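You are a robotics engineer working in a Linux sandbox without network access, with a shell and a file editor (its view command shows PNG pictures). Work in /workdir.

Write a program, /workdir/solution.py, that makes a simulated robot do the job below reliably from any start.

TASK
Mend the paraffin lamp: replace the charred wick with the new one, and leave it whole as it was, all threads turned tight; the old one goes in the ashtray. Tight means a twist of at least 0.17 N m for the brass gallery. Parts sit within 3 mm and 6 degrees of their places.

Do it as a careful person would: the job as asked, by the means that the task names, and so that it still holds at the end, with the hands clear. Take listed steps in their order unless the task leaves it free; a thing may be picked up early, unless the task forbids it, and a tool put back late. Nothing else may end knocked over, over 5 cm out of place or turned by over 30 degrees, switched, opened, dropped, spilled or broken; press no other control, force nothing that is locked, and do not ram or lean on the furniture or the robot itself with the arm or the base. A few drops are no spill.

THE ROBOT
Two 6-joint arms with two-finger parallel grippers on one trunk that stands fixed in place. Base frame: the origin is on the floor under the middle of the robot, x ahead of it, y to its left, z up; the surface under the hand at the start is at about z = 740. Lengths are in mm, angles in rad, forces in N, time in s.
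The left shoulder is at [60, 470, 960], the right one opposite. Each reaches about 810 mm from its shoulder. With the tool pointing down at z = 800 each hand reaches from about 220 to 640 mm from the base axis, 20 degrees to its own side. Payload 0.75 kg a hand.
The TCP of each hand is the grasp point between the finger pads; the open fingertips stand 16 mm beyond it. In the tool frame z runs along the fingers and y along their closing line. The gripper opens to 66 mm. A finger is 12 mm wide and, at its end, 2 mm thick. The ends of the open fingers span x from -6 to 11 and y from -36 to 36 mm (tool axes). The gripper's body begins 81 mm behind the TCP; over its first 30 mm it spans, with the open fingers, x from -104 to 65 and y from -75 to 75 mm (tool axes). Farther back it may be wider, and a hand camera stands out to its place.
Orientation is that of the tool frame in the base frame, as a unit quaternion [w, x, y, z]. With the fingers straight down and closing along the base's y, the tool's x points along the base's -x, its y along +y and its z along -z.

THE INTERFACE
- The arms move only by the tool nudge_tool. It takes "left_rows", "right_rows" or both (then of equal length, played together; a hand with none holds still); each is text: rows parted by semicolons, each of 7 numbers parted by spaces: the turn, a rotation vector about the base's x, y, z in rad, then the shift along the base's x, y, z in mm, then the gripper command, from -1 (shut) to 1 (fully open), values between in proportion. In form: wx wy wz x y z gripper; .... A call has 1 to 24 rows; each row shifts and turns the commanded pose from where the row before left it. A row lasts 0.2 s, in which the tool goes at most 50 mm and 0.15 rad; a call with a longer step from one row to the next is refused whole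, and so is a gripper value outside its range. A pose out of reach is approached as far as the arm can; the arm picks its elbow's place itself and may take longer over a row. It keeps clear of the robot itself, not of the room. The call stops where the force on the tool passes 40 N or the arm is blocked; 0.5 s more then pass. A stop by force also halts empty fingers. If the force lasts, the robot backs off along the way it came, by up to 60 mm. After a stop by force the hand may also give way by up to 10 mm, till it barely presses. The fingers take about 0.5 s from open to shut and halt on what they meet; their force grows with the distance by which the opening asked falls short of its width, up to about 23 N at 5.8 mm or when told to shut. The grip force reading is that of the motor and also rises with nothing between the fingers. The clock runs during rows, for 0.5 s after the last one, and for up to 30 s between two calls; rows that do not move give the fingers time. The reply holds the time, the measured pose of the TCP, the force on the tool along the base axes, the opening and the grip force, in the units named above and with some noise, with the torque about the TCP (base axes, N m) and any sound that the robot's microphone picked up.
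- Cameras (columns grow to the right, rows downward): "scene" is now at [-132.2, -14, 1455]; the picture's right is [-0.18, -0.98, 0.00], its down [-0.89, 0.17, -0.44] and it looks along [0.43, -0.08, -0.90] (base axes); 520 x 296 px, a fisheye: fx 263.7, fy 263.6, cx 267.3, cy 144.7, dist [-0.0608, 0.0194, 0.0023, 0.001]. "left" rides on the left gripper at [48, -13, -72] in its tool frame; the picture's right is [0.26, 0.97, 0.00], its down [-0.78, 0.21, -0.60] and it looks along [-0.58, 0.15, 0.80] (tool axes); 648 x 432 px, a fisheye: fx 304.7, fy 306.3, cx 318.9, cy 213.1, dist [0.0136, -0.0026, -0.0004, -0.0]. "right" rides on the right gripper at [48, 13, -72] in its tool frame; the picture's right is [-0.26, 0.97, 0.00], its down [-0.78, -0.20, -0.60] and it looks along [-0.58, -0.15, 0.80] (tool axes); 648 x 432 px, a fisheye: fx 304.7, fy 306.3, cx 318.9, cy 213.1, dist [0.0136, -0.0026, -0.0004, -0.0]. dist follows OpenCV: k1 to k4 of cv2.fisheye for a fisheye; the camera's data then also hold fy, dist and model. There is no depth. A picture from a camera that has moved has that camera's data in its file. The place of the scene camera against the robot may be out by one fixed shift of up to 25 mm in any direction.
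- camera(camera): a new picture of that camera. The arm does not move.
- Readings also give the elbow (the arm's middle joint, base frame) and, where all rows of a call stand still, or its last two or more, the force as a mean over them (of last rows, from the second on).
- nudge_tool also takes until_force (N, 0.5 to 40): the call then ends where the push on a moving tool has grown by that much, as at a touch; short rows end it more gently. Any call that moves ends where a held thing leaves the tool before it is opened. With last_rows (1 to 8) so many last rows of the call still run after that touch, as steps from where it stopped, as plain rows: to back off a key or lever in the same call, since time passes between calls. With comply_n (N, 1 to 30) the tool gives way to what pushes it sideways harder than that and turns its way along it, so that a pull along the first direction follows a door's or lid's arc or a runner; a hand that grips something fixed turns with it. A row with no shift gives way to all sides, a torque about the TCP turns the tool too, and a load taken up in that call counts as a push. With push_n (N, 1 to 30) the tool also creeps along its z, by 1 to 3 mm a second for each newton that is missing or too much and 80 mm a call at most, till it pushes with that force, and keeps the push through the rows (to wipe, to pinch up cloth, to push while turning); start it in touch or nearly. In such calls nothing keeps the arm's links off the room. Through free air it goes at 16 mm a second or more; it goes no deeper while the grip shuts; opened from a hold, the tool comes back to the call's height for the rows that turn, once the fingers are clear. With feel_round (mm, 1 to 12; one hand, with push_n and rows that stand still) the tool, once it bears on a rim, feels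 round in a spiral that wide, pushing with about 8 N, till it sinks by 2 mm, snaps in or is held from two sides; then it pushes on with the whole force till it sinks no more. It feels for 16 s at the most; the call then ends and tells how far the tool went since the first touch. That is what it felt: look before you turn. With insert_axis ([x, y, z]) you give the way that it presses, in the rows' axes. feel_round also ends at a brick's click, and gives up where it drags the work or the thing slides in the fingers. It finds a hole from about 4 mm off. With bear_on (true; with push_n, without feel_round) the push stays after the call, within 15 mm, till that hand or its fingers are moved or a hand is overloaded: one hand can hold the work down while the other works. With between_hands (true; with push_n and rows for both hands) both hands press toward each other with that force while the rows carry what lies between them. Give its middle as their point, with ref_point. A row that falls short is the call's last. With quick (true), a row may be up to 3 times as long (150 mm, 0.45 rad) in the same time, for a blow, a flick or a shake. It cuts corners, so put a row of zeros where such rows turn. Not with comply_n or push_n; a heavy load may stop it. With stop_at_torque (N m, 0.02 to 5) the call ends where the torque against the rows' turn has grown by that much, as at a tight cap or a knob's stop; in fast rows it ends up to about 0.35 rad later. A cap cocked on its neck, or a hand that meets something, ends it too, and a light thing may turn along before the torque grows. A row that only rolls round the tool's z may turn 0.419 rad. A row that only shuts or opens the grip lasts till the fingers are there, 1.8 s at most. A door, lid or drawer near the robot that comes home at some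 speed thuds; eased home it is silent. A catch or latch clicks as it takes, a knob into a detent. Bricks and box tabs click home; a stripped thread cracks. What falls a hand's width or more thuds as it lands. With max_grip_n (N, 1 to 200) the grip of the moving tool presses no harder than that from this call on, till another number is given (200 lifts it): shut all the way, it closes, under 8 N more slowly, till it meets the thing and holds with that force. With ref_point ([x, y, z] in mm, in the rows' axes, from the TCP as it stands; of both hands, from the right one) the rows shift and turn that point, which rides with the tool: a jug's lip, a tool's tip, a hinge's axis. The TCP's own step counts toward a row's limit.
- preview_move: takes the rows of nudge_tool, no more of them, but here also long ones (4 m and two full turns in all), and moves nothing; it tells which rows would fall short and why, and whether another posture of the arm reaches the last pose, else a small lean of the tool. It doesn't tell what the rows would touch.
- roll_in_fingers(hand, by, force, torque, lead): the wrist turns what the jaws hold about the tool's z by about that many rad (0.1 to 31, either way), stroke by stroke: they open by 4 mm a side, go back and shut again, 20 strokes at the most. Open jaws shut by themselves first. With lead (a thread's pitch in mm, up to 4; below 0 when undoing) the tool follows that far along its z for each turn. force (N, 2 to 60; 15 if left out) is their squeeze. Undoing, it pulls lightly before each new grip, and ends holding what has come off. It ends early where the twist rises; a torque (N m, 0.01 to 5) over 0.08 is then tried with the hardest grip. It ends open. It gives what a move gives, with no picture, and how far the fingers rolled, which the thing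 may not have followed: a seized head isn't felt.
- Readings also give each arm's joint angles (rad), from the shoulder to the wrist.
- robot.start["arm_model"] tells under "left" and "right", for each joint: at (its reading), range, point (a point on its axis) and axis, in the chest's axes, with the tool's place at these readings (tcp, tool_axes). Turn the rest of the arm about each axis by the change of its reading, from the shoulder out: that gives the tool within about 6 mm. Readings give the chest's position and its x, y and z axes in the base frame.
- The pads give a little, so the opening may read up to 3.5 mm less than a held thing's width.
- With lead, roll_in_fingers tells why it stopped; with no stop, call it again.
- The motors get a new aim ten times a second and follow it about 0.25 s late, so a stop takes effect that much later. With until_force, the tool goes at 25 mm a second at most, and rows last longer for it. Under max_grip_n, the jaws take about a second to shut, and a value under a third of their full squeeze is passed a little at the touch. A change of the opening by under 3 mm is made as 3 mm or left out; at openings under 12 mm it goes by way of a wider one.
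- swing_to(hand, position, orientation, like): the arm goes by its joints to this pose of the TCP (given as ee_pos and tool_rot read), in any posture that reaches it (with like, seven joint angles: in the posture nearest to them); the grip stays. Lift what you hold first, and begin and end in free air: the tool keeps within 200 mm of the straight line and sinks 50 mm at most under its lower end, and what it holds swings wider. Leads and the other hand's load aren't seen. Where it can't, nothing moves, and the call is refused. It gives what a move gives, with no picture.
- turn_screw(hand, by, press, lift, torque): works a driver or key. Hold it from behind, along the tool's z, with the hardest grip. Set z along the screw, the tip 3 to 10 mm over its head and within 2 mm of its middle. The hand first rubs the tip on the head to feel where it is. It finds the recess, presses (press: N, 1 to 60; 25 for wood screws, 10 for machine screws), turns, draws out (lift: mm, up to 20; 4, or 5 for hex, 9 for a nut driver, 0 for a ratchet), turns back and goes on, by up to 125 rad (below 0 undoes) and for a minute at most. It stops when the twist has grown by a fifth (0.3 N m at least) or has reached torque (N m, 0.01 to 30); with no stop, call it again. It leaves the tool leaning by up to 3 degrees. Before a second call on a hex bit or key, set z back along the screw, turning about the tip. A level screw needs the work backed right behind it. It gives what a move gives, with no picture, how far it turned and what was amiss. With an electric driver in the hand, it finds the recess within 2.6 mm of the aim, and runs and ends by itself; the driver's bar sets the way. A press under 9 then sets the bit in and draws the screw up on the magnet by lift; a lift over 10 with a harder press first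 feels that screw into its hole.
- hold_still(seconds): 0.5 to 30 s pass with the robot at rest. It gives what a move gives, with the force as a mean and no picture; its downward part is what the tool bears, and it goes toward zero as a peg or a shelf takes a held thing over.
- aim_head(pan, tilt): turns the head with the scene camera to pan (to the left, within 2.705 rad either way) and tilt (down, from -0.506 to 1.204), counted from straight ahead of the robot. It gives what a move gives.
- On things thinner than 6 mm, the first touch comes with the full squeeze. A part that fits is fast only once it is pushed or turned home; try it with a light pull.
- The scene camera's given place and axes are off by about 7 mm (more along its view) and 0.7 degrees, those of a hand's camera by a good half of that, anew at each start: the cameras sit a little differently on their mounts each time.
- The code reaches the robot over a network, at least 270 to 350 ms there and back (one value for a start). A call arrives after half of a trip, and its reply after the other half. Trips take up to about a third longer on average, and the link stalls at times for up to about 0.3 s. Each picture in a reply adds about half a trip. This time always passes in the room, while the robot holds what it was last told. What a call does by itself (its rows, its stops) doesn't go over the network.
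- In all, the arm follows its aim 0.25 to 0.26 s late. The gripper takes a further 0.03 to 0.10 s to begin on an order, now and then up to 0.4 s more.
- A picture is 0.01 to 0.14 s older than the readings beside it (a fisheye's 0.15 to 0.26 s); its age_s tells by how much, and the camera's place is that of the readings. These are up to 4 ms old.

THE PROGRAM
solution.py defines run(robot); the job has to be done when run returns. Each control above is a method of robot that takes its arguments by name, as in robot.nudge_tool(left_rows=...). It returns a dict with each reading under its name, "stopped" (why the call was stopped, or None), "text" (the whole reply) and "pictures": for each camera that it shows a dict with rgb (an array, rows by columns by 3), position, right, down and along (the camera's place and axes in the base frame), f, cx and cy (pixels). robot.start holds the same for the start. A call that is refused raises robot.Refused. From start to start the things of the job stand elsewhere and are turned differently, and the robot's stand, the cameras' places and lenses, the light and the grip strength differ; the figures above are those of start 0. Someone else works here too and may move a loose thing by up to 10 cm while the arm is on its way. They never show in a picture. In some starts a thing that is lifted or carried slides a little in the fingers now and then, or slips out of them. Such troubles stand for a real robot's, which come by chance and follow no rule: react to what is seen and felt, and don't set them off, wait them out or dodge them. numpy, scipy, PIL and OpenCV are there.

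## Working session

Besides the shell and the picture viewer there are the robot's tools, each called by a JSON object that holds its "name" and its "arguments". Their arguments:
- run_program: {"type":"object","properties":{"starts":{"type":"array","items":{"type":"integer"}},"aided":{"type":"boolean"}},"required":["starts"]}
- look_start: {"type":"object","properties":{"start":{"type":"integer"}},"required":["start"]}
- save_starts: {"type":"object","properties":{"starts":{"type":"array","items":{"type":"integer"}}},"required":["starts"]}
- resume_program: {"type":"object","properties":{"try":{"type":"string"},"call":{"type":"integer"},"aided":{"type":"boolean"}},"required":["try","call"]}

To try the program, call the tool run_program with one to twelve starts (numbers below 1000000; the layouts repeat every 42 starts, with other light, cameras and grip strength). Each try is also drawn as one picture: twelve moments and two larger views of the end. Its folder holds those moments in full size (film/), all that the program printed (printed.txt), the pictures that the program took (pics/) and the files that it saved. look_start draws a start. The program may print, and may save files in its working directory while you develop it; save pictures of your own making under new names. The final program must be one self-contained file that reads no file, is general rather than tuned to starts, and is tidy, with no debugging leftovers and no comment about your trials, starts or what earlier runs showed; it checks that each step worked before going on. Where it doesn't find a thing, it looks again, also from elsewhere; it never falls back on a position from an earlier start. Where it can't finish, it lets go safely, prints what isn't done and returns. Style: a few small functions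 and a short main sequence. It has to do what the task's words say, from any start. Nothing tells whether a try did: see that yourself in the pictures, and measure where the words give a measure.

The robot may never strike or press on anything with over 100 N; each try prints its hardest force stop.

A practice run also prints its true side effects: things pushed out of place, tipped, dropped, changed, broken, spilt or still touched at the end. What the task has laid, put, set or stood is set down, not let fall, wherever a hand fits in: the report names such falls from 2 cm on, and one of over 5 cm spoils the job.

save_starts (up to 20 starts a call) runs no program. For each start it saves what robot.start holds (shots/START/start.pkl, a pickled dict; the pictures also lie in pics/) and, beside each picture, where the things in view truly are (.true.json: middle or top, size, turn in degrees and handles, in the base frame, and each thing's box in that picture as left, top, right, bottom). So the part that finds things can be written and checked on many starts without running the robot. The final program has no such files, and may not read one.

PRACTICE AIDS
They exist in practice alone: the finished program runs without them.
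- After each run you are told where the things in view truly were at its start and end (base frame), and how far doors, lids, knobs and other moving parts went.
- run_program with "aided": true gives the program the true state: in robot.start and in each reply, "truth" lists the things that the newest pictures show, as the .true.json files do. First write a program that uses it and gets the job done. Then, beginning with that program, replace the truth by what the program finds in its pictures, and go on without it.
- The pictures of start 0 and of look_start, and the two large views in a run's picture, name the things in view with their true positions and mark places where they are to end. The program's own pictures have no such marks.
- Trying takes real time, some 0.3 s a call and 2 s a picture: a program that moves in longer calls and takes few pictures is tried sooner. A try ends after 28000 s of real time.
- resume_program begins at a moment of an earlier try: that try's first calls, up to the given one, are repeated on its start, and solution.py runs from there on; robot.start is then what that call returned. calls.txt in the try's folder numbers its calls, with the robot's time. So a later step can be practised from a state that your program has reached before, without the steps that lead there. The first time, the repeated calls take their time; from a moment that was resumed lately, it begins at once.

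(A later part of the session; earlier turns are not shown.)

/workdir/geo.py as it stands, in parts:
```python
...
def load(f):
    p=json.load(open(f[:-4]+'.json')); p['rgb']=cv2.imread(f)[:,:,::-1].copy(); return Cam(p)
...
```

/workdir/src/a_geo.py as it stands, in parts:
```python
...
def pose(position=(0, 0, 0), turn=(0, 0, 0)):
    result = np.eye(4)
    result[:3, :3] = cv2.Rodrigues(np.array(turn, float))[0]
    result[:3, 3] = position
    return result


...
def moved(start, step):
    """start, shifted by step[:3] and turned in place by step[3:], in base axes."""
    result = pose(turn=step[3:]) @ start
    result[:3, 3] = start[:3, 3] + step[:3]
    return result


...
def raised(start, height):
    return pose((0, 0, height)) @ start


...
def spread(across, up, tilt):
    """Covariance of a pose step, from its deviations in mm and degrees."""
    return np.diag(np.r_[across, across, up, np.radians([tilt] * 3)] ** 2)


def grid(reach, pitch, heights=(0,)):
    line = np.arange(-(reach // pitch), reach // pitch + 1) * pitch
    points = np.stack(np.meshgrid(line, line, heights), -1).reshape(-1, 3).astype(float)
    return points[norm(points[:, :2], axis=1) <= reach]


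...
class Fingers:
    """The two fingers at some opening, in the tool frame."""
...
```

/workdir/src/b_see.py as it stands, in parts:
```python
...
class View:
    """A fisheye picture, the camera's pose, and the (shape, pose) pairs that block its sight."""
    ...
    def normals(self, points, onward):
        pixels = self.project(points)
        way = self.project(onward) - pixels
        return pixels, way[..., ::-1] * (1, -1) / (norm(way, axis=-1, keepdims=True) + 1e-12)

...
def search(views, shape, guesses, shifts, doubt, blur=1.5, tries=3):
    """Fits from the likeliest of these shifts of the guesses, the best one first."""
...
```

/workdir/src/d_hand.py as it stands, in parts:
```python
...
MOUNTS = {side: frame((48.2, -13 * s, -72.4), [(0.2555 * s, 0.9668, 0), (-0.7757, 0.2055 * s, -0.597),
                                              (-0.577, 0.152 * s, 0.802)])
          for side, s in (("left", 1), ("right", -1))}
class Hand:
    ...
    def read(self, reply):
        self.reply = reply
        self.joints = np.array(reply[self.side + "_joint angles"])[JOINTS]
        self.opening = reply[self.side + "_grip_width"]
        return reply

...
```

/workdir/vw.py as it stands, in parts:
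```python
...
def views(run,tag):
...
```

```bash
cd /workdir; cat src/b_see.py; cat src/c_parts.py
```

```text
# ---------------------------------------------------------------- seeing

def contrast(change, glass):
    """How strong an edge a change of tones is.  Glass shows by the yellow that it takes away."""
    return 3 * change[..., 2].clip(0) if glass else norm(change, axis=-1)


class View:
    """A fisheye picture, the camera's pose, and the (shape, pose) pairs that block its sight."""

    def __init__(self, picture, camera=None, screens=()):
        axes = [picture[k] for k in ("right", "down", "along")]
        self.camera = frame(picture["position"], axes) if camera is None else camera
        self.screens = [(shape, place) for shape, place in screens if not shape.glass]
        self.focal = np.array([picture["f"], picture["fy"]])
        self.centre = np.array([picture["cx"], picture["cy"]])
        self.lens = np.r_[np.array(picture["dist"])[::-1], 1]
        self.rgb = np.asarray(picture["rgb"], np.float32)
        red, green, blue = np.moveaxis(16 * np.sqrt(self.rgb + 4), -1, 0)
        tones = [(red + green + blue) / 3, red - green, (red + green - 2 * blue) / 1.7]
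        self.tones = cv2.GaussianBlur(np.dstack(tones), (0, 0), 0.8)
        self.size, self.maps = np.array(self.rgb.shape[1::-1]), {}

    def project(self, points):
        x, y, z = np.moveaxis(carry(inv(self.camera), points), -1, 0)
        off = np.hypot(x, y) + 1e-9
        angle = np.arctan2(off, z)
        scale = angle * np.polyval(self.lens, angle ** 2) / off
        return np.stack([x * scale, y * scale], -1) * self.focal + self.centre

    def shows(self, points):
        """Which points lie in the picture and behind no screen."""
        pixels = self.project(points)
        seen = ((pixels > 4) & (pixels < self.size - 5)).all(1)
        seen &= norm(pixels - self.centre, axis=1) < 1.08 * self.focal[0]
        for shape, place in self.screens:
            seen &= ~shape.hides(carry(inv(place), points), (inv(place) @ self.camera)[:3, 3])
        return seen

    def outline(self, shape, place, pixel_pitch):
        """The shape's outline in the base frame: its points, and each a little farther on."""
        eye = (inv(place) @ self.camera)[:3, 3]
        distance = norm(eye - (0, 0, shape.height / 2))
        points, ways = shape.outline(eye, pixel_pitch * distance / self.focal[0])
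        return carry(place, points), carry(place, points + 0.1 * ways)

    def normals(self, points, onward):
        pixels = self.project(points)
        way = self.project(onward) - pixels
        return pixels, way[..., ::-1] * (1, -1) / (norm(way, axis=-1, keepdims=True) + 1e-12)

    def edges(self, pixels, normals, window, glass):
        """Offset along the normal and strength of the likeliest edge at each pixel."""
        offsets = np.arange(-2 * window - 1.5, 2 * window + 1.6, 0.5)
        lines = pixels[:, None] + normals[:, None] * offsets[:, None]
        aside = (normals[:, ::-1] * (1, -1))[:, None]
        tones = sum(cv2.remap(self.tones, (lines + k * aside).astype(np.float32), None,
                              cv2.INTER_LINEAR, borderMode=cv2.BORDER_REPLICATE)
                    for k in (-1.2, 0, 1.2)) / 3
        slope = contrast(tones[:, 2:] - tones[:, :-2], glass)
        low, middle, high = slope[:, :-2], slope[:, 1:-1], slope[:, 2:]
        merit = ((middle >= low) & (middle > high)) * np.sqrt(middle)
        merit *= np.exp(-0.5 * (offsets[2:-2] / window) ** 2)
        best = np.arange(len(pixels)), merit.argmax(1)
        shift = 0.25 * (low - high)[best] / np.minimum((low - 2 * middle + high)[best], -1e-6)
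        found = merit[best] > 0
        return offsets[2:-2][best[1]] + found * shift, found * middle[best]

    def edge_maps(self, blur, glass):
        """How much of an edge there is near each pixel, for directions 22.5 degrees apart."""
        if (blur, glass) not in self.maps:
            gx, gy = (cv2.Sobel(self.tones, -1, *d, scale=1 / 8) for d in ((1, 0), (0, 1)))
            angles = np.arange(16 if glass else 8, dtype=np.float32) * np.float32(np.pi / 8)
            slopes = np.array([contrast(gx * np.cos(a) + gy * np.sin(a), glass) for a in angles])
            slopes = (slopes - np.maximum(np.roll(slopes, 4, 0), np.roll(slopes, -4, 0))).clip(0)
            self.maps[blur, glass] = np.array([
                cv2.GaussianBlur(m, (0, 0), blur) - 0.7 * cv2.blur(m, (int(5 * blur) * 2 + 9,) * 2)
                for m in slopes / (slopes + 5)])
        return self.maps[blur, glass]

    def colours(self, points):
        column, row = np.clip(self.project(points) + 0.5, 0, self.size - 1).astype(int).T
        return self.rgb[row, column]


class Fit:
    """A shape's pose fitted to the edges in one or more views, from a guess with a covariance.
    support is the share of its visible outline that lies on edges."""

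    def __init__(self, views, shape, guess, doubt, window=4.0):
        self.place, prior = guess, inv(doubt)
        for width in np.r_[np.geomspace(window, 1.0, 8), 1.0, 1.0]:
            rows = [self.measure(view, shape, width) for view in views]
            slopes, offsets, strengths = (np.concatenate(column) for column in zip(*rows))
            weights = np.clip(strengths / 8, 0, 1) ** 2 / (1 + (2 * offsets / width) ** 2) ** 2
            weights /= width ** 2
            self.information = slopes.T @ (slopes * weights[:, None])
            pull = slopes.T @ (weights * offsets) - prior @ step_between(guess, self.place)
            self.place = moved(self.place, np.linalg.solve(self.information + prior, pull))
        self.count = len(offsets)
        hits = np.clip((strengths - 2) / 4, 0, 1) * np.exp(-(offsets / 0.9) ** 2)
        self.support = hits.sum() / max(self.count, 40)

    def measure(self, view, shape, width):
        points, onward = view.outline(shape, self.place, 3.0)
        seen = view.shows(points)
        if not seen.any():
            return np.zeros((0, 6)), np.zeros(0), np.zeros(0)
        points = points[seen]
        pixels, normals = view.normals(points, onward[seen])
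        slope = np.stack([((view.project(points + 0.01 * axis) - pixels) * normals).sum(1) / 0.01
                          for axis in np.eye(3)], 1)
        slopes = np.c_[slope, np.cross(points - self.place[:3, 3], slope)]
        return (slopes, *view.edges(pixels, normals, width, shape.glass))


def search(views, shape, guesses, shifts, doubt, blur=1.5, tries=3):
    """Fits from the likeliest of these shifts of the guesses, the best one first."""
    scores = np.zeros((len(guesses), len(shifts)))
    cells = np.unique(np.round(shifts[:, :2] / 40), axis=0, return_inverse=True)[1].ravel()
    for view, cell, k in product(views, range(cells.max() + 1), range(len(guesses))):
        maps, near = view.edge_maps(blur, shape.glass), shifts[cells == cell]
        points, onward = view.outline(shape, pose(near.mean(0)) @ guesses[k], 4.0)
        seen = view.shows(points)
        offsets = (near - near.mean(0))[:, None]
        pixels, normals = view.normals(points[seen] + offsets, onward[seen] + offsets)
        column, row = np.moveaxis(np.clip(pixels + 0.5, 0, view.size - 1).astype(int), -1, 0)
        turn = np.round(np.arctan2(normals[..., 1], normals[..., 0]) * 8 / np.pi).astype(int)
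        scores[k, cells == cell] += (maps[turn % len(maps), row, column].sum(1)
                                     / max(seen.sum(), 0.7 * len(seen), 1))
    fits = []
    apart = 2.5 * blur * norm(guesses[0][:3, 3] - views[0].camera[:3, 3]) / views[0].focal[0]
    for _ in range(tries):
        k, best = np.unravel_index(scores.argmax(), scores.shape)
        fits.append(Fit(views, shape, pose(shifts[best]) @ guesses[k], doubt, 2 * blur))
        scores[k, norm(shifts - shifts[best], axis=1) < apart] = -np.inf
    return sorted(fits, key=lambda fit: -fit.support)


def find_blue(view, near, reach):
    """The middle of the blue ashtray, if it is to be seen within reach of near."""
    line = np.arange(-reach - 60, reach + 61, 3.0)
    points = np.stack(np.meshgrid(line, line, 12), -1).reshape(-1, 3) + near
    red, _, blue = view.colours(points).T
    votes = view.shows(points) * np.where(blue > 1.4 * red + 12, 1.0, -1.0)
    disc = cv2.getStructuringElement(cv2.MORPH_ELLIPSE, (37, 37))
    scores = cv2.filter2D(votes.reshape(len(line), -1), -1, disc / disc.sum(),
                          borderType=cv2.BORDER_CONSTANT)
    return points[scores.argmax()] - (0, 0, 12) if scores.max() > 0.3 else None


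# ---------------------------------------------------------------- the lamp's parts

WICK = Round((0, 0, 0), (6.6, 0, 0), (7.6, 2, 0), (7.7, 21, 1), (12.3, 21, 1), (12.4, 29.3, 1),
             (6.7, 29.5, 1), (6.4, 41, 1), (0, 41, 0))
CONE = Round((19.3, 0, 1), (19.3, 2.4, 1), (16.1, 2.4, 1), (16.2, 16.6, 0), (11.2, 27.1, 1),
             (8.1, 27.1, 1), (8.1, 20, 0), (0, 20, 0), (0, 0, 0))
GALLERY = Round((25.8, 0, 1), (25.8, 36.6, 1), (23.7, 36.6, 1), (23, 22.6, 1), (17.1, 22.8, 1),
                (18.5, 20.5, 0), (21.4, 19, 0), (21.3, 0, 1))
CHIMNEY = Round((0, 0, 0), (21.5, 0, 1), (21.5, 14, 0), (24, 23, 0), (27.4, 33, 0), (27.4, 41, 0),
                (23.2, 53, 0), (18.3, 64, 0), (17.2, 73.6, 0), (23.1, 73.7, 0), (23.2, 77, 1),
                (17.2, 77.3, -1), (16.7, 110.4, 1), (14.2, 110.4, -1), (14.2, 104, 0), (0, 104, 0),
                glass=True)
SHADE = Round((60, 0, 0), (59.3, 2.5, 1), (57.4, 7.2, 1), (50.7, 21.8, 0), (40.3, 31, 0),
              (23.6, 43.7, 1), (23.6, 60.7, 1), (18.4, 60.7, 1), (18.4, 30, 0), (0, 30, 0),
              (0, 0, 0))
BOWL = [(0, 0, 0), (60, 0, 0), (60, 6, 0), (25, 14, 0), (35, 18, 0), (42, 22.3, 0), (48.6, 26.8, 0),
        (51.4, 30.6, 0), (54.2, 36.7, 0), (54.4, 45.5, 0), (51.6, 52, 0), (47.8, 58.6, 0),
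        (43.5, 61.7, 0), (34.8, 65.4, 0), (25.6, 67.6, 1), (25.9, 75.4, 1)]
NECK = [*BOWL, (19.8, 75.4, 1), (19.8, 92, 1)]

# The lamp as it grows; the glass is left out.
FONT = Round(*NECK, (9.6, 92, 1), (8.5, 90, 0), (0, 70, 0))
WITH_WICK = Round(*NECK, *WICK.top(4, 71))
WITH_CONE = Round(*NECK[:-1], *CONE.top(1, 92)[:-1])
WITH_GALLERY = Round(*BOWL, *GALLERY.top(1, 76.2)[:2], (23.7, 100, 0), (0, 100, 0))
LAMP = Round(*BOWL, (25.8, 112.8, 0), (0.1, 112.8, 0), (0.1, 135.5, 0), *SHADE.top(0, 135.5)[:-1])
```

```bash
cd /workdir; cat src/d_hand.py; cat dev.py; cat ex.py; cat mk.sh; cat t15.py
```

```text
# ---------------------------------------------------------------- the hands

BOARD = 749.0                               # top of the lamp board
JOINTS = [0, 1, 3, 4, 5, 6]                 # the readings that belong to real joints
SLACK = np.array([5.2, 10, 8.3, 2.5, 2, 5.8]) / 1000    # how far each joint trails its command
TIP = np.array([3.0, 0, 15.5])              # between the fingertips, in the tool frame
MOUNTS = {side: frame((48.2, -13 * s, -72.4), [(0.2555 * s, 0.9668, 0), (-0.7757, 0.2055 * s, -0.597),
                                              (-0.577, 0.152 * s, 0.802)])
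          for side, s in (("left", 1), ("right", -1))}


class Hand:
    """An arm with its gripper and camera.  It calibrates itself from what it sees of the lamp."""

    def __init__(self, robot, side):
        self.robot, self.side = robot, side
        model, chest = robot.start["arm_model"][side], robot.start["chest position"]
        self.zero = np.array(model["at"])[JOINTS]
        self.points = np.array(model["point"])[JOINTS] + chest
        self.axes = np.array(model["axis"])[JOINTS]
        self.axes /= norm(self.axes, axis=1, keepdims=True)
        self.end = frame(np.add(model["tcp"], chest), model["tool_axes"])
        self.offsets, self.mount, self.lamp = np.zeros(6), MOUNTS[side], None
        self.sightings, self.finger_fit = [], None
        self.grip, self.load, self.hold = 1.0, None, None
        self.read(robot.start)
        self.command = self.chain(self.joints)[0]

    def read(self, reply):
        self.reply = reply
        self.joints = np.array(reply[self.side + "_joint angles"])[JOINTS]
        self.opening = reply[self.side + "_grip_width"]
        return reply

    def chain(self, joints):
        """The tool's pose at these angles, and its derivative by them."""
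        link, lines = np.eye(4), []
        for point, axis, angle in zip(self.points, self.axes, joints - self.zero):
            lines.append((carry(link, point), link[:3, :3] @ axis))
            link = link @ pose(point, axis * angle) @ pose(-point)
        tool = link @ self.end
        points, axes = np.swapaxes(lines, 0, 1)
        return tool, np.c_[np.cross(axes, tool[:3, 3] - points), axes].T

    @property
    def tool(self):
        return self.chain(self.joints + self.offsets)[0]

    def solve(self, target, joints):
        """The readings, near the given ones, at which the tool is truly at the target."""
        for _ in range(30):
            tool, slope = self.chain(joints + self.offsets)
            step = np.linalg.solve(slope, step_between(tool, target))
            joints = joints + step / max(1, np.abs(step).max() / 0.3)
            if np.abs(step).max() < 1e-5:
                return joints
        raise Trouble(f"the {self.side} hand can't reach {target[:3, 3].round()}")

    def reaches(self, target):
        return norm(carry(target, np.array([0, 0, -200])) - self.points[1]) < 596

    def bearing(self, point):
        return np.arctan2(*(np.array(point[:2]) - self.points[1, :2])[::-1])

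    def aim(self, tip, lean=0.0, bearing=None):
        """The tool pose with the fingertips at tip, pointing down and lean degrees outward."""
        bearing = self.bearing(tip) if bearing is None else bearing
        return (pose(tip, (0, 0, bearing)) @ pose(turn=(0, np.pi - np.radians(lean), 0))
                @ pose(-TIP))

    def play(self, steps, **options):
        """Send the steps as rows; tells whether all of them ran."""
        rows = [" ".join(f"{v:.5f}" for v in (*step[3:], *step[:3], self.grip)) for step in steps]
        for step in steps:
            self.command = moved(self.command, step)
        for first in range(0, len(rows), 24):
            options[self.side + "_rows"] = ";".join(rows[first:first + 24])
            if self.read(self.robot.nudge_tool(**options))["stopped"]:
                self.command = self.chain(self.joints)[0]
                return False
        return True

    def anchor(self):
        """In free air: make the robot's commanded pose exactly the one that is kept here."""
        turn = Rotation.from_matrix(self.command[:3, :3]).as_quat()
        self.read(self.robot.swing_to(hand=self.side, position=self.command[:3, 3].tolist(),
                                      orientation=np.roll(turn, 1).tolist(),
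                                      like=self.reply[self.side + "_joint angles"]))

    def steer(self, commands, **options):
        """Lead the commanded pose through these joint angles, from the present ones."""
        poses = [self.chain(joints)[0] for joints in (self.joints, *commands)]
        self.play([step_between(a, b) for a, b in zip(poses, poses[1:])], **options)

    def glide(self, target, speed, **options):
        """One straight move; each joint's slack is taken up for it and let go after it."""
        start, path = self.tool, [self.joints]
        step = step_between(start, target)
        count = int(max(norm(step[:3]) / (0.2 * speed), norm(step[3:]) / 0.08)) + 1
        for s in np.arange(1, count + 1) / count:
            path.append(self.solve(moved(start, step * s * s * (3 - 2 * s)), path[-1]))
        path = np.array(path)
        driven = np.ptp(path, axis=0) > (0.001, 0.001, 0.001, 0.002, 0.002, 0.003)
        leads = np.sign(np.diff(path, axis=0)) * SLACK
        commands = self.joints + driven * (path[1:] + leads - self.joints)
        self.steer([*commands, commands[-1], commands[-1], commands[-1] - driven * leads[-1]],
                   **options)

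    def miss(self, target):
        """How far the fingers, or what they carry, are from where the target puts them."""
        point = TIP if self.load is None else self.hold[:3, 3]
        return norm(carry(self.tool, point) - carry(target, point))

    def move(self, target, speed=120, within=3.0):
        self.glide(target, speed)
        for _ in range(5):
            if self.miss(target) > within:
                self.glide(target, min(speed, 25))

    def lower(self, target, beyond=0.0, pace=5.0):
        """Sink to the target in short steps, while the wrist keeps the load on its line, and feel
        on by beyond mm.  It ends at a touch; gives the height over the target."""
        point = TIP if self.load is None else self.hold[:3, 3]
        goal, behind, pushed, forces = carry(target, point), -4.0, np.zeros(6), []
        for _ in range(60):
            tool, slope = self.chain(self.joints + self.offsets)
            at = carry(tool, point)
            height = at[2] - goal[2]
            if len(forces) > 2 and forces[-1] > np.median(forces[1:]) + 4.5 or behind > 7:
                self.play([(0, 0, 1.5, 0, 0, 0)])
                break
            if height < 0.8 - beyond:
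                break
            drop = np.clip(0.6 * height, 1.8, pace)
            step = np.linalg.solve(slope, (0, 0, -drop, 0, 0, 0))
            wrist = (slope[:3] + np.cross(slope[3:].T, at - tool[:3, 3]).T)[:2, 3:5]
            step[3:5] += np.linalg.solve(wrist, 0.7 * np.clip(goal - at, -1.5, 1.5)[:2])
            way = np.where(np.abs(step) > 0.0006, np.sign(step), pushed)
            self.steer([self.joints + step + 0.5 * SLACK * (way - pushed)])
            behind, pushed = behind + drop - at[2] + carry(self.tool, point)[2], way
            forces.append(self.reply[self.side + "_ft_force"][2])
            _trace(self, carry(self.tool, point) - goal, behind)
        self.steer([self.joints - (0.8, 0.8, 0.8, 0, 0, 0) * SLACK * pushed])
        return height

    def twist(self, angle, pace=0.3, rise=0.0, **options):
        """Roll the wrist; a positive angle screws in.  Tells whether it went all the way."""
        count = int(abs(angle) / pace) + 1
        return self.play([np.r_[0, 0, rise, self.command[:3, 2] * angle] / count] * count, **options)

        self.grip = float(np.clip(opening / 33 - 1, -1, 1))
        self.play([np.zeros(6)] * 4)

    def look(self):
        picture = self.robot.camera(camera=self.side)["pictures"][self.side]
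        return self.view(picture, self.joints)

    def view(self, picture, joints):
        tool = self.chain(joints + self.offsets)[0]
        view = View(picture, tool @ self.mount, [(Fingers(self.opening), tool)])
        view.picture, view.joints = picture, joints
        return view

    def note_lamp(self, view, fit):
        """Add a sighting of the lamp and work out joint offsets, camera mount and lamp anew."""
        lever = fit.place[:3, 3] - view.camera[:3, 3]
        play = np.r_[np.c_[np.eye(3), np.cross(np.eye(3), lever).T], np.eye(6)[3:5]]
        doubt = inv(fit.information[:5, :5] + 1e-6 * np.eye(5)) + play @ spread(0.7, 0.7, 0.15) @ play.T
        self.sightings.append((view.joints, inv(view.camera) @ fit.place,
                               np.linalg.cholesky(inv(doubt)).T))
        start = np.r_[self.offsets, step_between(MOUNTS[self.side], self.mount), self.lamp[:3, 3]]
        best = least_squares(self.misfit, start, x_scale="jac", loss="soft_l1", f_scale=2).x
        self.offsets, self.lamp = best[:6], pose(best[12:])
        self.mount = moved(MOUNTS[self.side], best[6:12])

    def misfit(self, values):
        offsets, shift, lamp = values[:6], values[6:12], values[12:]
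        mount, first = moved(MOUNTS[self.side], shift), self.sightings[0][0]
        fingers, weight = self.finger_fit
        drift = self.chain(first + offsets)[0] - self.chain(first)[0]
        errors = [offsets / np.radians([3, 1.5, 1.5, 4, 4, 2]), drift[:3, 3] / 6,
                  shift[3:] / np.radians(0.3), [(lamp[2] - BOARD) / 2],
                  weight @ step_between(pose(), mount @ fingers)]
        for joints, seen, weight in self.sightings:
            place = self.chain(joints + offsets)[0] @ mount @ seen
            errors.append(weight @ np.r_[place[:3, 3] - lamp, -place[1, 2], place[0, 2]])
        return np.concatenate(errors)

    def find_fingers(self, pictures):
        """Find where the camera sits, from the outline of the open fingers."""
        views = [View(picture, MOUNTS[self.side]) for picture in pictures]
        fit = search(views, Fingers(self.opening), pose(), grid(13, 1, np.arange(-13, 14, 1.5)),
                     spread(4, 4, 0.3), blur=2)
        if fit.support < 0.5:
            raise Trouble(f"the {self.side} camera doesn't show its fingers")
        doubt = inv(fit.information / len(views) + 1e-3 * np.eye(6)) + spread(0.2, 0.3, 0.1)
        self.finger_fit = inv(MOUNTS[self.side]) @ fit.place, np.linalg.cholesky(inv(doubt)).T
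        self.mount = inv(self.finger_fit[0])


def rest(hand):
    """Take the hand up and out of the way."""
    side = np.sign(hand.points[1, 1])
    hand.move(raised(hand.tool, max(0, 1000 - hand.tool[2, 3])), within=15)
    hand.move(hand.aim((340, 430 * side, 1020)), within=15)


def overview(robot, pan=0.1, tilt=0.87):
    robot.aim_head(pan=pan, tilt=tilt)
    return View(robot.camera(camera="scene")["pictures"]["scene"])


def find_lamp(robot):
    for pan, tilt in ((0.1, 0.87), (0.4, 0.8), (-0.2, 0.8)):
        view = overview(robot, pan, tilt)
        fit = search([view], LAMP, pose((450, 100, BOARD)), grid(300, 4), spread(20, 10, 1), tries=8)
        if fit.support > 0.45:
            return pose((*fit.place[:2, 3], BOARD))
    raise Trouble("the lamp isn't to be seen")


def calibrate(hand, lamp):
    """Look at the lamp from several sides."""
    shots, hand.lamp = [], lamp
    for turn, back, height, lean in ((0.6, 130, 240, 0), (0, 130, 240, 0), (-0.7, 130, 235, 5),
                                     (0, 180, 170, 15)):
        bearing = hand.bearing(lamp[:3, 3]) + turn * np.sign(hand.points[1, 1])
        targets = (hand.aim(lamp[:3, 3] + (-far * np.cos(bearing), -far * np.sin(bearing), height),
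                            lean, bearing) for far in range(back, 500, 20))
        hand.move(next(t for t in targets if hand.reaches(raised(t, 20))), within=10)
        view = hand.look()
        shots.append((view.picture, view.joints))
    hand.find_fingers([picture for picture, _ in shots])
    for shifts, doubt in ((grid(70, 4, np.arange(-20, 21, 10)), spread(20, 20, 4)),
                          (grid(12, 1.5, np.arange(-8, 9, 2)), spread(6, 6, 1.5))):
        hand.sightings = []
        for shot in shots:
            view = hand.view(*shot)
            fit = search([view], LAMP, hand.lamp, shifts, doubt, blur=2.5, tries=5)
            if fit.support > 0.5:
                hand.note_lamp(view, fit)
    if len(hand.sightings) < 3:
        raise Trouble(f"the {hand.side} hand doesn't see the lamp well enough")



# ======== development harness ========
import pickle as _pk, time as _time, traceback as _tb, sys as _sys
np.set_printoptions(precision=2,suppress=True,linewidth=200)
_LOG=[]; _N=[0]; _SHOTS=[]; _VIEWS=[]
class _Rec:
    def __init__(s,r): s._r=r; s.start=r.start; s.Refused=r.Refused; s.n=0; s.truth={}; _LOG.append(('start',{},r.start))
    def __getattr__(s,name):
        def f(**k):
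            r=getattr(s._r,name)(**k); s.n+=1; _N[0]=s.n; _LOG.append((name,k,r))
            t=r.get('truth')
            if t:
                for x in (t['things'] if isinstance(t,dict) else t): s.truth[x['name']]=x
            extra=[l for l in r['text'].split('\n') if not l.startswith(('left_','right_','chest','head','t:','taken','stops so far','left joints allow','right joints allow'))]
            if r.get('stopped') or extra: print('   [%d] %s stopped=%s %s'%(s.n,name,r.get('stopped'),extra))
            return r
        return f
def _name(shape):
    for k,v in globals().items():
        if v is shape or getattr(v,'shape',None) is shape: return k
    return type(shape).__name__
def _overlay(view,shape,place,tag,s=2):
    im=cv2.resize(view.rgb.astype(np.uint8),None,fx=s,fy=s,interpolation=cv2.INTER_CUBIC)
    P,_=view.outline(shape,place,3.5); v=view.shows(P); U=view.project(P)
    for u,k in zip(U,v): cv2.circle(im,tuple(np.clip(np.round((u+.5)*s-.5),-999,9999).astype(int)),1,(0,255,255) if k else (255,0,255),-1)
    if len(U):
        a=np.clip(U.min(0)-25,0,view.size-30).astype(int)*s; b=np.clip(U.max(0)+25,30,view.size).astype(int)*s; im=im[a[1]:b[1],a[0]:b[0]]
    if view.size[0]>600: im=im[::-1,::-1]
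    k=400/max(im.shape[:2]); im=cv2.resize(im,None,fx=k,fy=k,interpolation=cv2.INTER_AREA if k<1 else cv2.INTER_CUBIC)
    cv2.putText(im,tag,(2,12),0,.45,(0,0,0),3); cv2.putText(im,tag,(2,12),0,.45,(255,255,255),1); _SHOTS.append((tag,im))
_search=search
def search(views,shape,guess,*a,**k):
    t=_time.process_time(); f=_search(views,shape,guess,*a,**k); n=_name(shape)
    print('   [%d] fit %s at %s d=%s tilt %.1f sup %.2f n %d (%.1fs)'%(_N[0],n,f.place[:3,3],f.place[:3,3]-guess[:3,3],tilt_of(f.place),f.support,f.count,_time.process_time()-t))
    _overlay(views[-1],shape,f.place,'%d %s %.2f'%(_N[0],n,f.support)); return f
def _state(h,tag=''):
    T=h.tool; r=h.reply
    print('[%d] %s %s tip %s z %s w %.1f gf %.1f F %s T %s'%(_N[0],tag,h.side,carry(T,TIP),T[:3,2],h.opening,r[h.side+'_grasp_force'],r[h.side+'_ft_force'],r[h.side+'_torque']))
def _cal(h): print('cal',h.side,'off',np.degrees(h.offsets),'mount',step_between(MOUNTS[h.side],h.mount)*[1,1,1,57.3,57.3,57.3],'lamp',h.lamp[:3,3],'n',len(h.sightings))
def _keep(h,tag,place=None):
    v=h.look(); _VIEWS.append(dict(n=_N[0],tag=tag,pic={a:b for a,b in v.picture.items() if a!='rgb'},camera=v.camera,tool=h.tool,opening=h.opening,lamp=h.lamp,place=place)); return v
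def _trace(h,e,b): print('      [%d] lower'%_N[0],e,round(b,1),h.reply[h.side+'_ft_force'])
_run=run
def run(robot):
    t0=_time.time()
    try: _run(_Rec(robot))
    except Exception: _tb.print_exc(file=_sys.stdout); print('CRASH')
    finally:
        print('real time %.0f cpu %.0f'%(_time.time()-t0,_time.process_time()))
        if True:
            _pk.dump([(n,k,{**r,'pictures':{c:{a:b for a,b in p.items() if a!='rgb'} for c,p in r.get('pictures',{}).items()}}) for n,k,r in _LOG],open('log.pkl','wb'))
            _pk.dump(_VIEWS,open('views.pkl','wb'))
        _pk.dump([(t,cv2.imencode('.jpg',im[:,:,::-1])[1]) for t,im in _SHOTS],open('shots.pkl','wb'))
def around(L,c,tag,views=((-.7,130,150,10),(-.7,130,90,30),(0,130,90,30),(0,90,150,10),(0,30,170,0))):
    for turn,back,height,lean in views:
        b=L.bearing(c)+turn; L.move(L.aim(c+(-back*np.cos(b),-back*np.sin(b),height),lean,b),within=8); _keep(L,tag,pose(c))
def held(L,shape,tag):
    v=_keep(L,tag,L.tool@L.hold); f=search([v],shape,L.tool@L.hold,grid(5,1.5),spread(3,3,3)); L.hold=inv(L.tool)@f.place; print('hold',L.hold[:3,3],L.hold[:3,2]); return v
def resumed(robot):
    print(list(robot.start.keys()))
    robot.start={**robot.hold_still(seconds=.5),**_MODEL}
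    L=Hand(robot,'left'); L.offsets=np.radians([-1.81,0.01,-0.1,3.95,2.45,0.51]); L.mount=moved(MOUNTS['left'],np.array([-1.18,2.24,5.74,-0.23,0.17,0.01])/[1,1,1,57.3,57.3,57.3]); L.lamp=pose((414.2,129.5,749))
    return L
def tr(robot,*names):
    for n in names:
        t=robot.truth.get(n)
        if t: print('      truth',n,t['centre'],t['yaw'],t['tilt'],t['foot_top_z'])
#!/bin/bash
# mk.sh main.py : development build
cat src/a_geo.py src/b_see.py src/c_parts.py src/d_hand.py "$@" dev.py > solution.py
from vw import *
import time
exec(open('src/d_hand.py').read())
mount=moved(MOUNTS['left'],np.array([-1.18,2.24,5.74,-0.23,0.17,0.01])/[1,1,1,57.3,57.3,57.3])
C=CHIMNEY.profile; S=CHIMNEY; cams=[];M=[];W=[]
for n in ('074','076','080','093'):
    p=json.load(open(f'runs/009_start0/pics/{n}_left.json')); p['rgb']=cv2.imread(f'runs/009_start0/pics/{n}_left.png')[:,:,::-1].copy()
    w=View(p,mount,[(Fingers(32),pose())]); w.p=p; t=time.process_time()
    g=pose((17.5,1,102.4),(0,np.pi+.172,0)); G=[pose((3,0,15.5),(0,a,0))@pose((-3,0,-15.5))@g for a in np.radians([-8,-4,0,4,8])]
    F=search([w],S,G,grid(3,1.5,np.arange(-8,9,1.5)),spread(3,3,3))
    for f in F: print(n,f.place[:3,3],f.place[:3,2],round(f.support,2),f.count)
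    print(time.process_time()-t)
    cams.append(cam(w,F[0].place)); M.append(mask(w))
lamp,out=pickle.load(open('runs/008_start0/views.pkl','rb'))
for p,c,t,o in out:
    v=View(p,c,[(Fingers(o),t)]); v.p=p; f=Fit([v],WITH_GALLERY,lamp,spread(2,2,.3)); f2=Fit([v],S,raised(f.place,99),spread(2,2,1)); print(f2.place[:3,3]-f.place[:3,3],f2.support)
    cams.append(cam(v,f2.place))
mont([overlay(c,[Solid(np.abs(C))],np.zeros(3),np.eye(3),3) for c in cams[:4]+cams[8:]],6,'v/a.png',.7)
```

```bash
cd /workdir; sed -i 's/return 3 \* change\[..., 2\].clip(0) if glass/return 3 * (-change[..., 2]).clip(0) if glass/' src/b_see.py; grep -n "glass else norm" src/b_see.py; python t15.py; cat vw.py
```

```text
5:    return 3 * (-change[..., 2]).clip(0) if glass else norm(change, axis=-1)
074 [ 17.46   0.37 102.63] [-0.17 -0.01 -0.98] 0.51 462
074 [ 17.44   0.35 102.68] [-0.17 -0.01 -0.98] 0.51 462
074 [ 16.79   0.23 106.53] [-0.16 -0.   -0.99] 0.38 447
0.43832985999999996
076 [ 17.69  -0.92 102.09] [-0.17  0.   -0.99] 0.39 464
076 [ 15.73   0.41 107.54] [-0.15 -0.   -0.99] 0.37 438
076 [ 10.26   0.99 102.91] [-0.09 -0.01 -1.  ] 0.36 432
0.4406093899999999
080 [ 16.62   0.76 102.77] [-0.16 -0.01 -0.99] 0.51 459
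080 [ 10.93   0.74 102.86] [-0.09 -0.01 -1.  ] 0.32 437
080 [  7.32   0.09 101.53] [-0.04 -0.01 -1.  ] 0.31 425
0.4399437999999998
093 [ 17.88   0.85 102.41] [-0.18 -0.01 -0.98] 0.4 460
093 [ 23.82  -0.75 100.59] [-0.23  0.   -0.97] 0.37 485
093 [ 13.42   0.13 101.36] [-0.1  -0.01 -0.99] 0.35 452
0.41195125
[ 0.4   0.46 99.06] 0.30034180626428886
[ 0.81 -0.01 99.  ] 0.22620565895442404
[ 0.1   0.52 98.52] 0.3211430836232597
[-0.33  0.86 99.17] 0.29712334749342145
[-0.26  0.74 98.93] 0.46708247235008626
[ 0.48  1.31 98.37] 0.5970776883719744
from pf import *
import glob,sys
for f in ('a_geo','b_see','c_parts'): exec(open(f'src/{f}.py').read())
def views(run,tag):
    out=[]; fs=sorted(glob.glob(run+'/pics/*.json')); fs=[f for f in fs if 'true' not in f]
    js=[(f,json.load(open(f))) for f in fs]
    for v in pickle.load(open(run+'/views.pkl','rb')):
        if v['tag']!=tag: continue
        f=[f for f,j in js if np.allclose(j['position'],v['pic']['position'],atol=.06) and np.allclose(j['along'],v['pic']['along'],atol=2e-3)][-1]
        p=dict(v['pic']); p['rgb']=cv2.imread(f[:-5]+'.png')[:,:,::-1].copy()
        w=View(p,v['camera'],[(Fingers(v['opening']),v['tool'])]); w.p=p; w.d=v; out.append(w)
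    return out
def cam(w,place):
    c=inv(place)@w.camera; k=Cam(w.p); k.p=c[:3,3]; k.R=c[:3,:3]; return k
def mask(w):
    yy,xx=np.mgrid[0:432:4,0:648:4]; k=Cam(w.p); k.p=w.camera[:3,3]; k.R=w.camera[:3,:3]
    P=k.p+k.ray(np.stack([xx,yy],-1).reshape(-1,2))*300
    return cv2.dilate(cv2.resize((~w.shows(P)).reshape(108,162).astype(np.uint8),(648,432),interpolation=cv2.INTER_NEAREST),np.ones((5,5)))>0
def rectify(w,place,r=(-30,30),z=(60,125),s=10):
    k=cam(w,place); u=np.array([-k.p[1],k.p[0],0]); u/=norm(u)
    a,b=np.meshgrid(np.arange(r[0],r[1],1/s),np.arange(z[1],z[0],-1/s))
    uv=k.proj(a[...,None]*u+b[...,None]*np.array([0,0,1.])).astype(np.float32)
    im=cv2.remap(k.rgb,uv,None,cv2.INTER_CUBIC); im=(255*(im/255.)**.7).astype(np.uint8)
    for x in range(r[0],r[1],5):
        for y in range(z[0],z[1],5): cv2.circle(im,(int((x-r[0])*s),int((z[1]-y)*s)),1+(x%10==0 and y%10==0),(0,255,255),-1)
    for y in range(z[0],z[1],10): cv2.putText(im,str(y),(0,int((z[1]-y)*s)),0,.45,(0,0,255),1)
    return im
def show(P):
    for q in P: print(', '.join('(%g, %g, %d)'%(round(float(a),1),round(float(b),1),e) for a,b,e in q))
```

View /workdir/v/a.png

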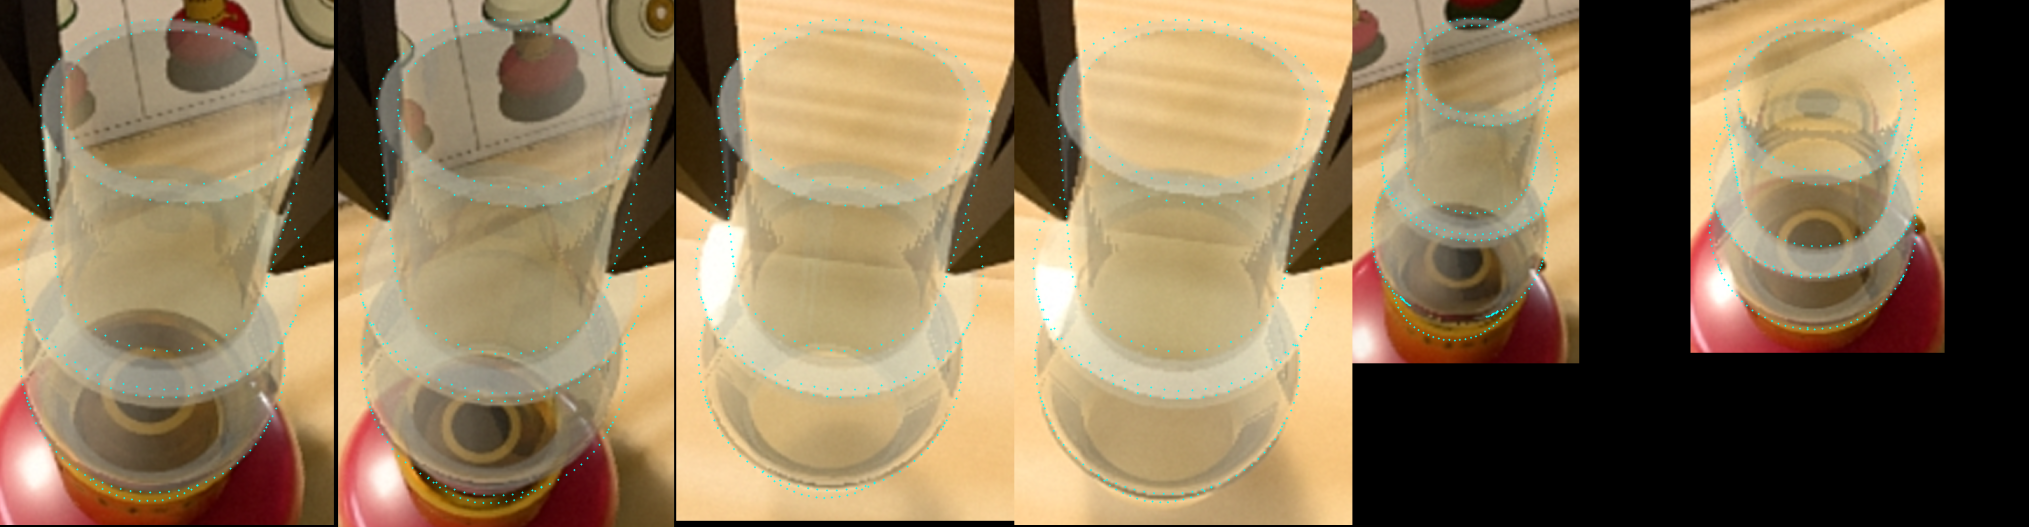

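```bash
cd /workdir; cat > t16.py <<'E'
from vw import *
import time
exec(open('src/d_hand.py').read())
mount=moved(MOUNTS['left'],np.array([-1.18,2.24,5.74,-0.23,0.17,0.01])/[1,1,1,57.3,57.3,57.3])
S=CHIMNEY
import itertools
def edges(self, pixels, normals, window, glass):
        offsets = np.arange(-2 * window - 1.5, 2 * window + 1.6, 0.5)
        lines = pixels[:, None] + normals[:, None] * offsets[:, None]
        aside = (normals[:, ::-1] * (1, -1))[:, None]
        tones = sum(cv2.remap(self.tones, (lines + k * aside).astype(np.float32), None,
                              cv2.INTER_LINEAR, borderMode=cv2.BORDER_REPLICATE)
                    for k in (-1.2, 0, 1.2)) / 3
        slope = contrast(tones[:, 2:] - tones[:, :-2], tones[:,1:-1], glass)
        low, middle, high = slope[:, :-2], slope[:, 1:-1], slope[:, 2:]
        merit = ((middle >= low) & (middle > high)) * np.sqrt(middle)
        merit *= np.exp(-0.5 * (offsets[2:-2] / window) ** 2)
        best = np.arange(len(pixels)), merit.argmax(1)
        shift = 0.25 * (low - high)[best] / np.minimum((low - 2 * middle + high)[best], -1e-6)
        found = merit[best] > 0
        return offsets[2:-2][best[1]] + found * shift, found * middle[best]
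def edge_maps(self, blur, glass):
        if (blur, glass) not in self.maps:
            gx, gy = (cv2.Sobel(self.tones, -1, *d, scale=1 / 8) for d in ((1, 0), (0, 1)))
            angles = np.arange(16 if glass else 8, dtype=np.float32) * np.float32(np.pi / 8)
            slopes = np.array([contrast(gx * np.cos(a) + gy * np.sin(a), self.tones, glass) for a in angles])
            slopes = (slopes - np.maximum(np.roll(slopes, 4, 0), np.roll(slopes, -4, 0))).clip(0)
            self.maps[blur, glass] = np.array([
                cv2.GaussianBlur(m, (0, 0), blur) - 0.7 * cv2.blur(m, (int(5 * blur) * 2 + 9,) * 2)
                for m in slopes / (slopes + 5)])
        return self.maps[blur, glass]
View.edges=edges; View.edge_maps=edge_maps
def c0(c,t,g): return 3*(-c[...,2]).clip(0) if g else norm(c,axis=-1)
def c1(c,t,g): return np.maximum(-3*c[...,2],c[...,0]*(t[...,0]<175)).clip(0) if g else norm(c,axis=-1)
def mk(G,k):
    def c2(c,t,g):
        if not g: return norm(c,axis=-1)
        d=(np.array(G,np.float32)-t)*np.array([1,k,k],np.float32); d/=norm(d,axis=-1,keepdims=True)+8
        return (c*np.array([1,k,k],np.float32)*d).sum(-1).clip(0)*1.3
    return c2
def c3(c,t,g): return norm(c*np.array([1,2,2],np.float32),axis=-1) if g else norm(c,axis=-1)
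for name,contrast in (('c0',c0),('c1',c1),('c2',mk((205,-2,0),2)),('c2b',mk((205,-2,0),3)),('c2c',mk((215,-4,-5),2.5)),('c3',c3)):
  print(name)
  for n in ('074','076','080','093'):
    p=json.load(open(f'runs/009_start0/pics/{n}_left.json')); p['rgb']=cv2.imread(f'runs/009_start0/pics/{n}_left.png')[:,:,::-1].copy()
    w=View(p,mount,[(Fingers(32),pose())]); w.p=p; t=time.process_time()
    g=pose((17.5,1,102.4),(0,np.pi+.172,0)); G=[pose((3,0,15.5),(0,a,0))@pose((-3,0,-15.5))@g for a in np.radians([-8,-4,0,4,8])]
    F=search([w],S,G,grid(3,1.5,np.arange(-8,9,1.5)),spread(3,3,3))
    print(n,*[f'{f.place[:3,3].round(1)} {f.support:.2f}' for f in F])
  lamp,out=pickle.load(open('runs/008_start0/views.pkl','rb'))
  o_=[]
  for p,c,t,o in out:
    v=View(p,c,[(Fingers(o),t)]); v.p=p; f=Fit([v],WITH_GALLERY,lamp,spread(2,2,.3)); F=search([v],S,[raised(f.place,99)],grid(12,1.5,np.arange(-8,9,2)),spread(2,2,1)); o_.append(f'{(F[0].place[:3,3]-f.place[:3,3]).round(1)} {F[0].support:.2f}/{F[1].support:.2f}')
  print(*o_)
E
python t16.py
```

```text
c0
074 [ 17.5   0.4 102.6] 0.51 [ 17.4   0.4 102.7] 0.51 [ 16.8   0.2 106.5] 0.38
076 [ 17.7  -0.9 102.1] 0.39 [ 15.7   0.4 107.5] 0.37 [ 10.3   1.  102.9] 0.36
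080 [ 16.6   0.8 102.8] 0.51 [ 10.9   0.7 102.9] 0.32 [  7.3   0.1 101.5] 0.31
093 [ 17.9   0.9 102.4] 0.40 [ 23.8  -0.7 100.6] 0.37 [ 13.4   0.1 101.4] 0.35
[ 0.3 -2.8 93.4] 0.33/0.33 [  0.3  -9.4 107.6] 0.19/0.19 [ 0.1  0.5 98.5] 0.32/0.31 [ 0.3  0.8 95.4] 0.30/0.30 [-0.5  1.5 99. ] 0.47/0.46 [ 0.5  1.4 98.4] 0.60/0.60
c1
074 [ 17.5   0.5 102.7] 0.55 [ 17.4   0.5 102.7] 0.55 [ 12.8  -0.4 101.8] 0.33
076 [ 15.7   0.5 107.4] 0.40 [ 17.3  -0.8 102.4] 0.40 [ 12.4   0.2 103.1] 0.33
080 [ 16.6   0.8 102.8] 0.52 [ 11.2   0.7 102.9] 0.32 [  7.4   0.1 101.5] 0.31
093 [ 17.9   0.8 102.4] 0.41 [ 23.9  -0.8 100.6] 0.38 [ 13.5   0.1 101.4] 0.36
[ 0.3 -2.8 93.3] 0.33/0.33 [ -0.6 -11.5 108.1] 0.20/0.18 [ 0.1  0.6 98.5] 0.35/0.32 [ 0.   0.9 95.5] 0.33/0.31 [-0.7  1.5 99.2] 0.51/0.50 [ 0.5  1.4 98.3] 0.60/0.60
c2
074 [ 17.5   0.4 102.6] 0.56 [ 17.    0.4 105.7] 0.40 [ 17.4   0.2 106.6] 0.39
076 [ 16.1   0.7 102.9] 0.54 [ 17.4  -0.9 102.2] 0.41 [ 15.7   0.6 107.2] 0.40
080 [ 16.6   0.9 102.8] 0.54 [ 13.2   0.8 103. ] 0.34 [  6.8   0.4 101.5] 0.30
093 [ 18.9   0.9 102.3] 0.39 [ 24.   -1.2 100.6] 0.37 [ 13.6   0.7 101.3] 0.32
[ 0.2 -2.8 93.4] 0.30/0.29 [  3.1 -11.2 106.8] 0.18/0.17 [ 0.1  0.7 98.5] 0.31/0.28 [ 0.   0.9 95.5] 0.32/0.31 [-0.6  1.6 99.3] 0.50/0.50 [ 0.   1.6 98.5] 0.61/0.61
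c2b
074 [ 17.5   0.4 102.7] 0.57 [ 17.    0.3 105.7] 0.39 [ 11.2  -0.5 101.8] 0.37
076 [ 16.1   0.7 102.9] 0.55 [ 17.3  -0.8 102.3] 0.42 [ 15.8   0.5 107.6] 0.38
080 [ 16.7   0.9 102.8] 0.55 [ 14.5  -0.5 102. ] 0.39 [  7.3   0.  101.5] 0.32
093 [ 23.8  -1.5 100.6] 0.40 [ 18.2   0.6 102.4] 0.40 [ 13.4   0.2 101.3] 0.37
[ 0.2 -2.7 93.5] 0.35/0.35 [ -0.1  -9.3 108.2] 0.22/0.21 [ 0.1  0.4 98.5] 0.36/0.33 [ 3.6 -0.6 92.8] 0.36/0.36 [-0.3  1.4 99.1] 0.52/0.51 [ 0.1  1.5 98.4] 0.62/0.62
c2c
074 [ 17.5   0.4 102.6] 0.57 [ 17.    0.4 105.6] 0.40 [ 17.4   0.2 106.6] 0.40
076 [ 16.1   0.7 102.9] 0.54 [ 17.4  -0.9 102.2] 0.42 [ 15.7   0.5 107.5] 0.39
080 [ 16.7   0.9 102.7] 0.53 [ 12.6   0.9 102.9] 0.34 [  7.    0.1 101.5] 0.31
093 [ 18.7   0.7 102.3] 0.41 [ 23.9  -1.2 100.6] 0.39 [ 13.4   0.3 101.3] 0.35
[ 0.2 -2.9 93.3] 0.33/0.32 [ -0.1  -9.5 108.3] 0.21/0.20 [ 0.2  0.6 98.5] 0.34/0.32 [ 0.2  0.9 95.4] 0.35/0.35 [-0.3  1.4 99. ] 0.51/0.51 [ 0.1  1.5 98.4] 0.62/0.62
c3
074 [ 17.5   0.4 102.7] 0.59 [ 16.7   0.5 104.4] 0.48 [ 17.5   0.2 106.9] 0.47
076 [ 15.8   0.6 106.6] 0.47 [ 16.9  -0.6 102.5] 0.42 [ 12.1  -0.2 105.1] 0.33
080 [ 16.2   0.7 102.9] 0.61 [ 11.1   0.9 103. ] 0.41 [ 10.7   1.1 106.8] 0.40
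093 [ 18.1   0.9 102.4] 0.49 [ 17.6   0.9 104.3] 0.43 [ 17.4   1.1 108.8] 0.37
[ 0.3  0.8 99.1] 0.47/0.40 [  0.5 -11.9 107.8] 0.33/0.31 [ 1.1 -0.5 99.1] 0.44/0.43 [-1.8  3.2 99.4] 0.41/0.37 [-0.6  1.4 99. ] 0.55/0.52 [ 0.2  0.9 98.3] 0.65/0.65
```

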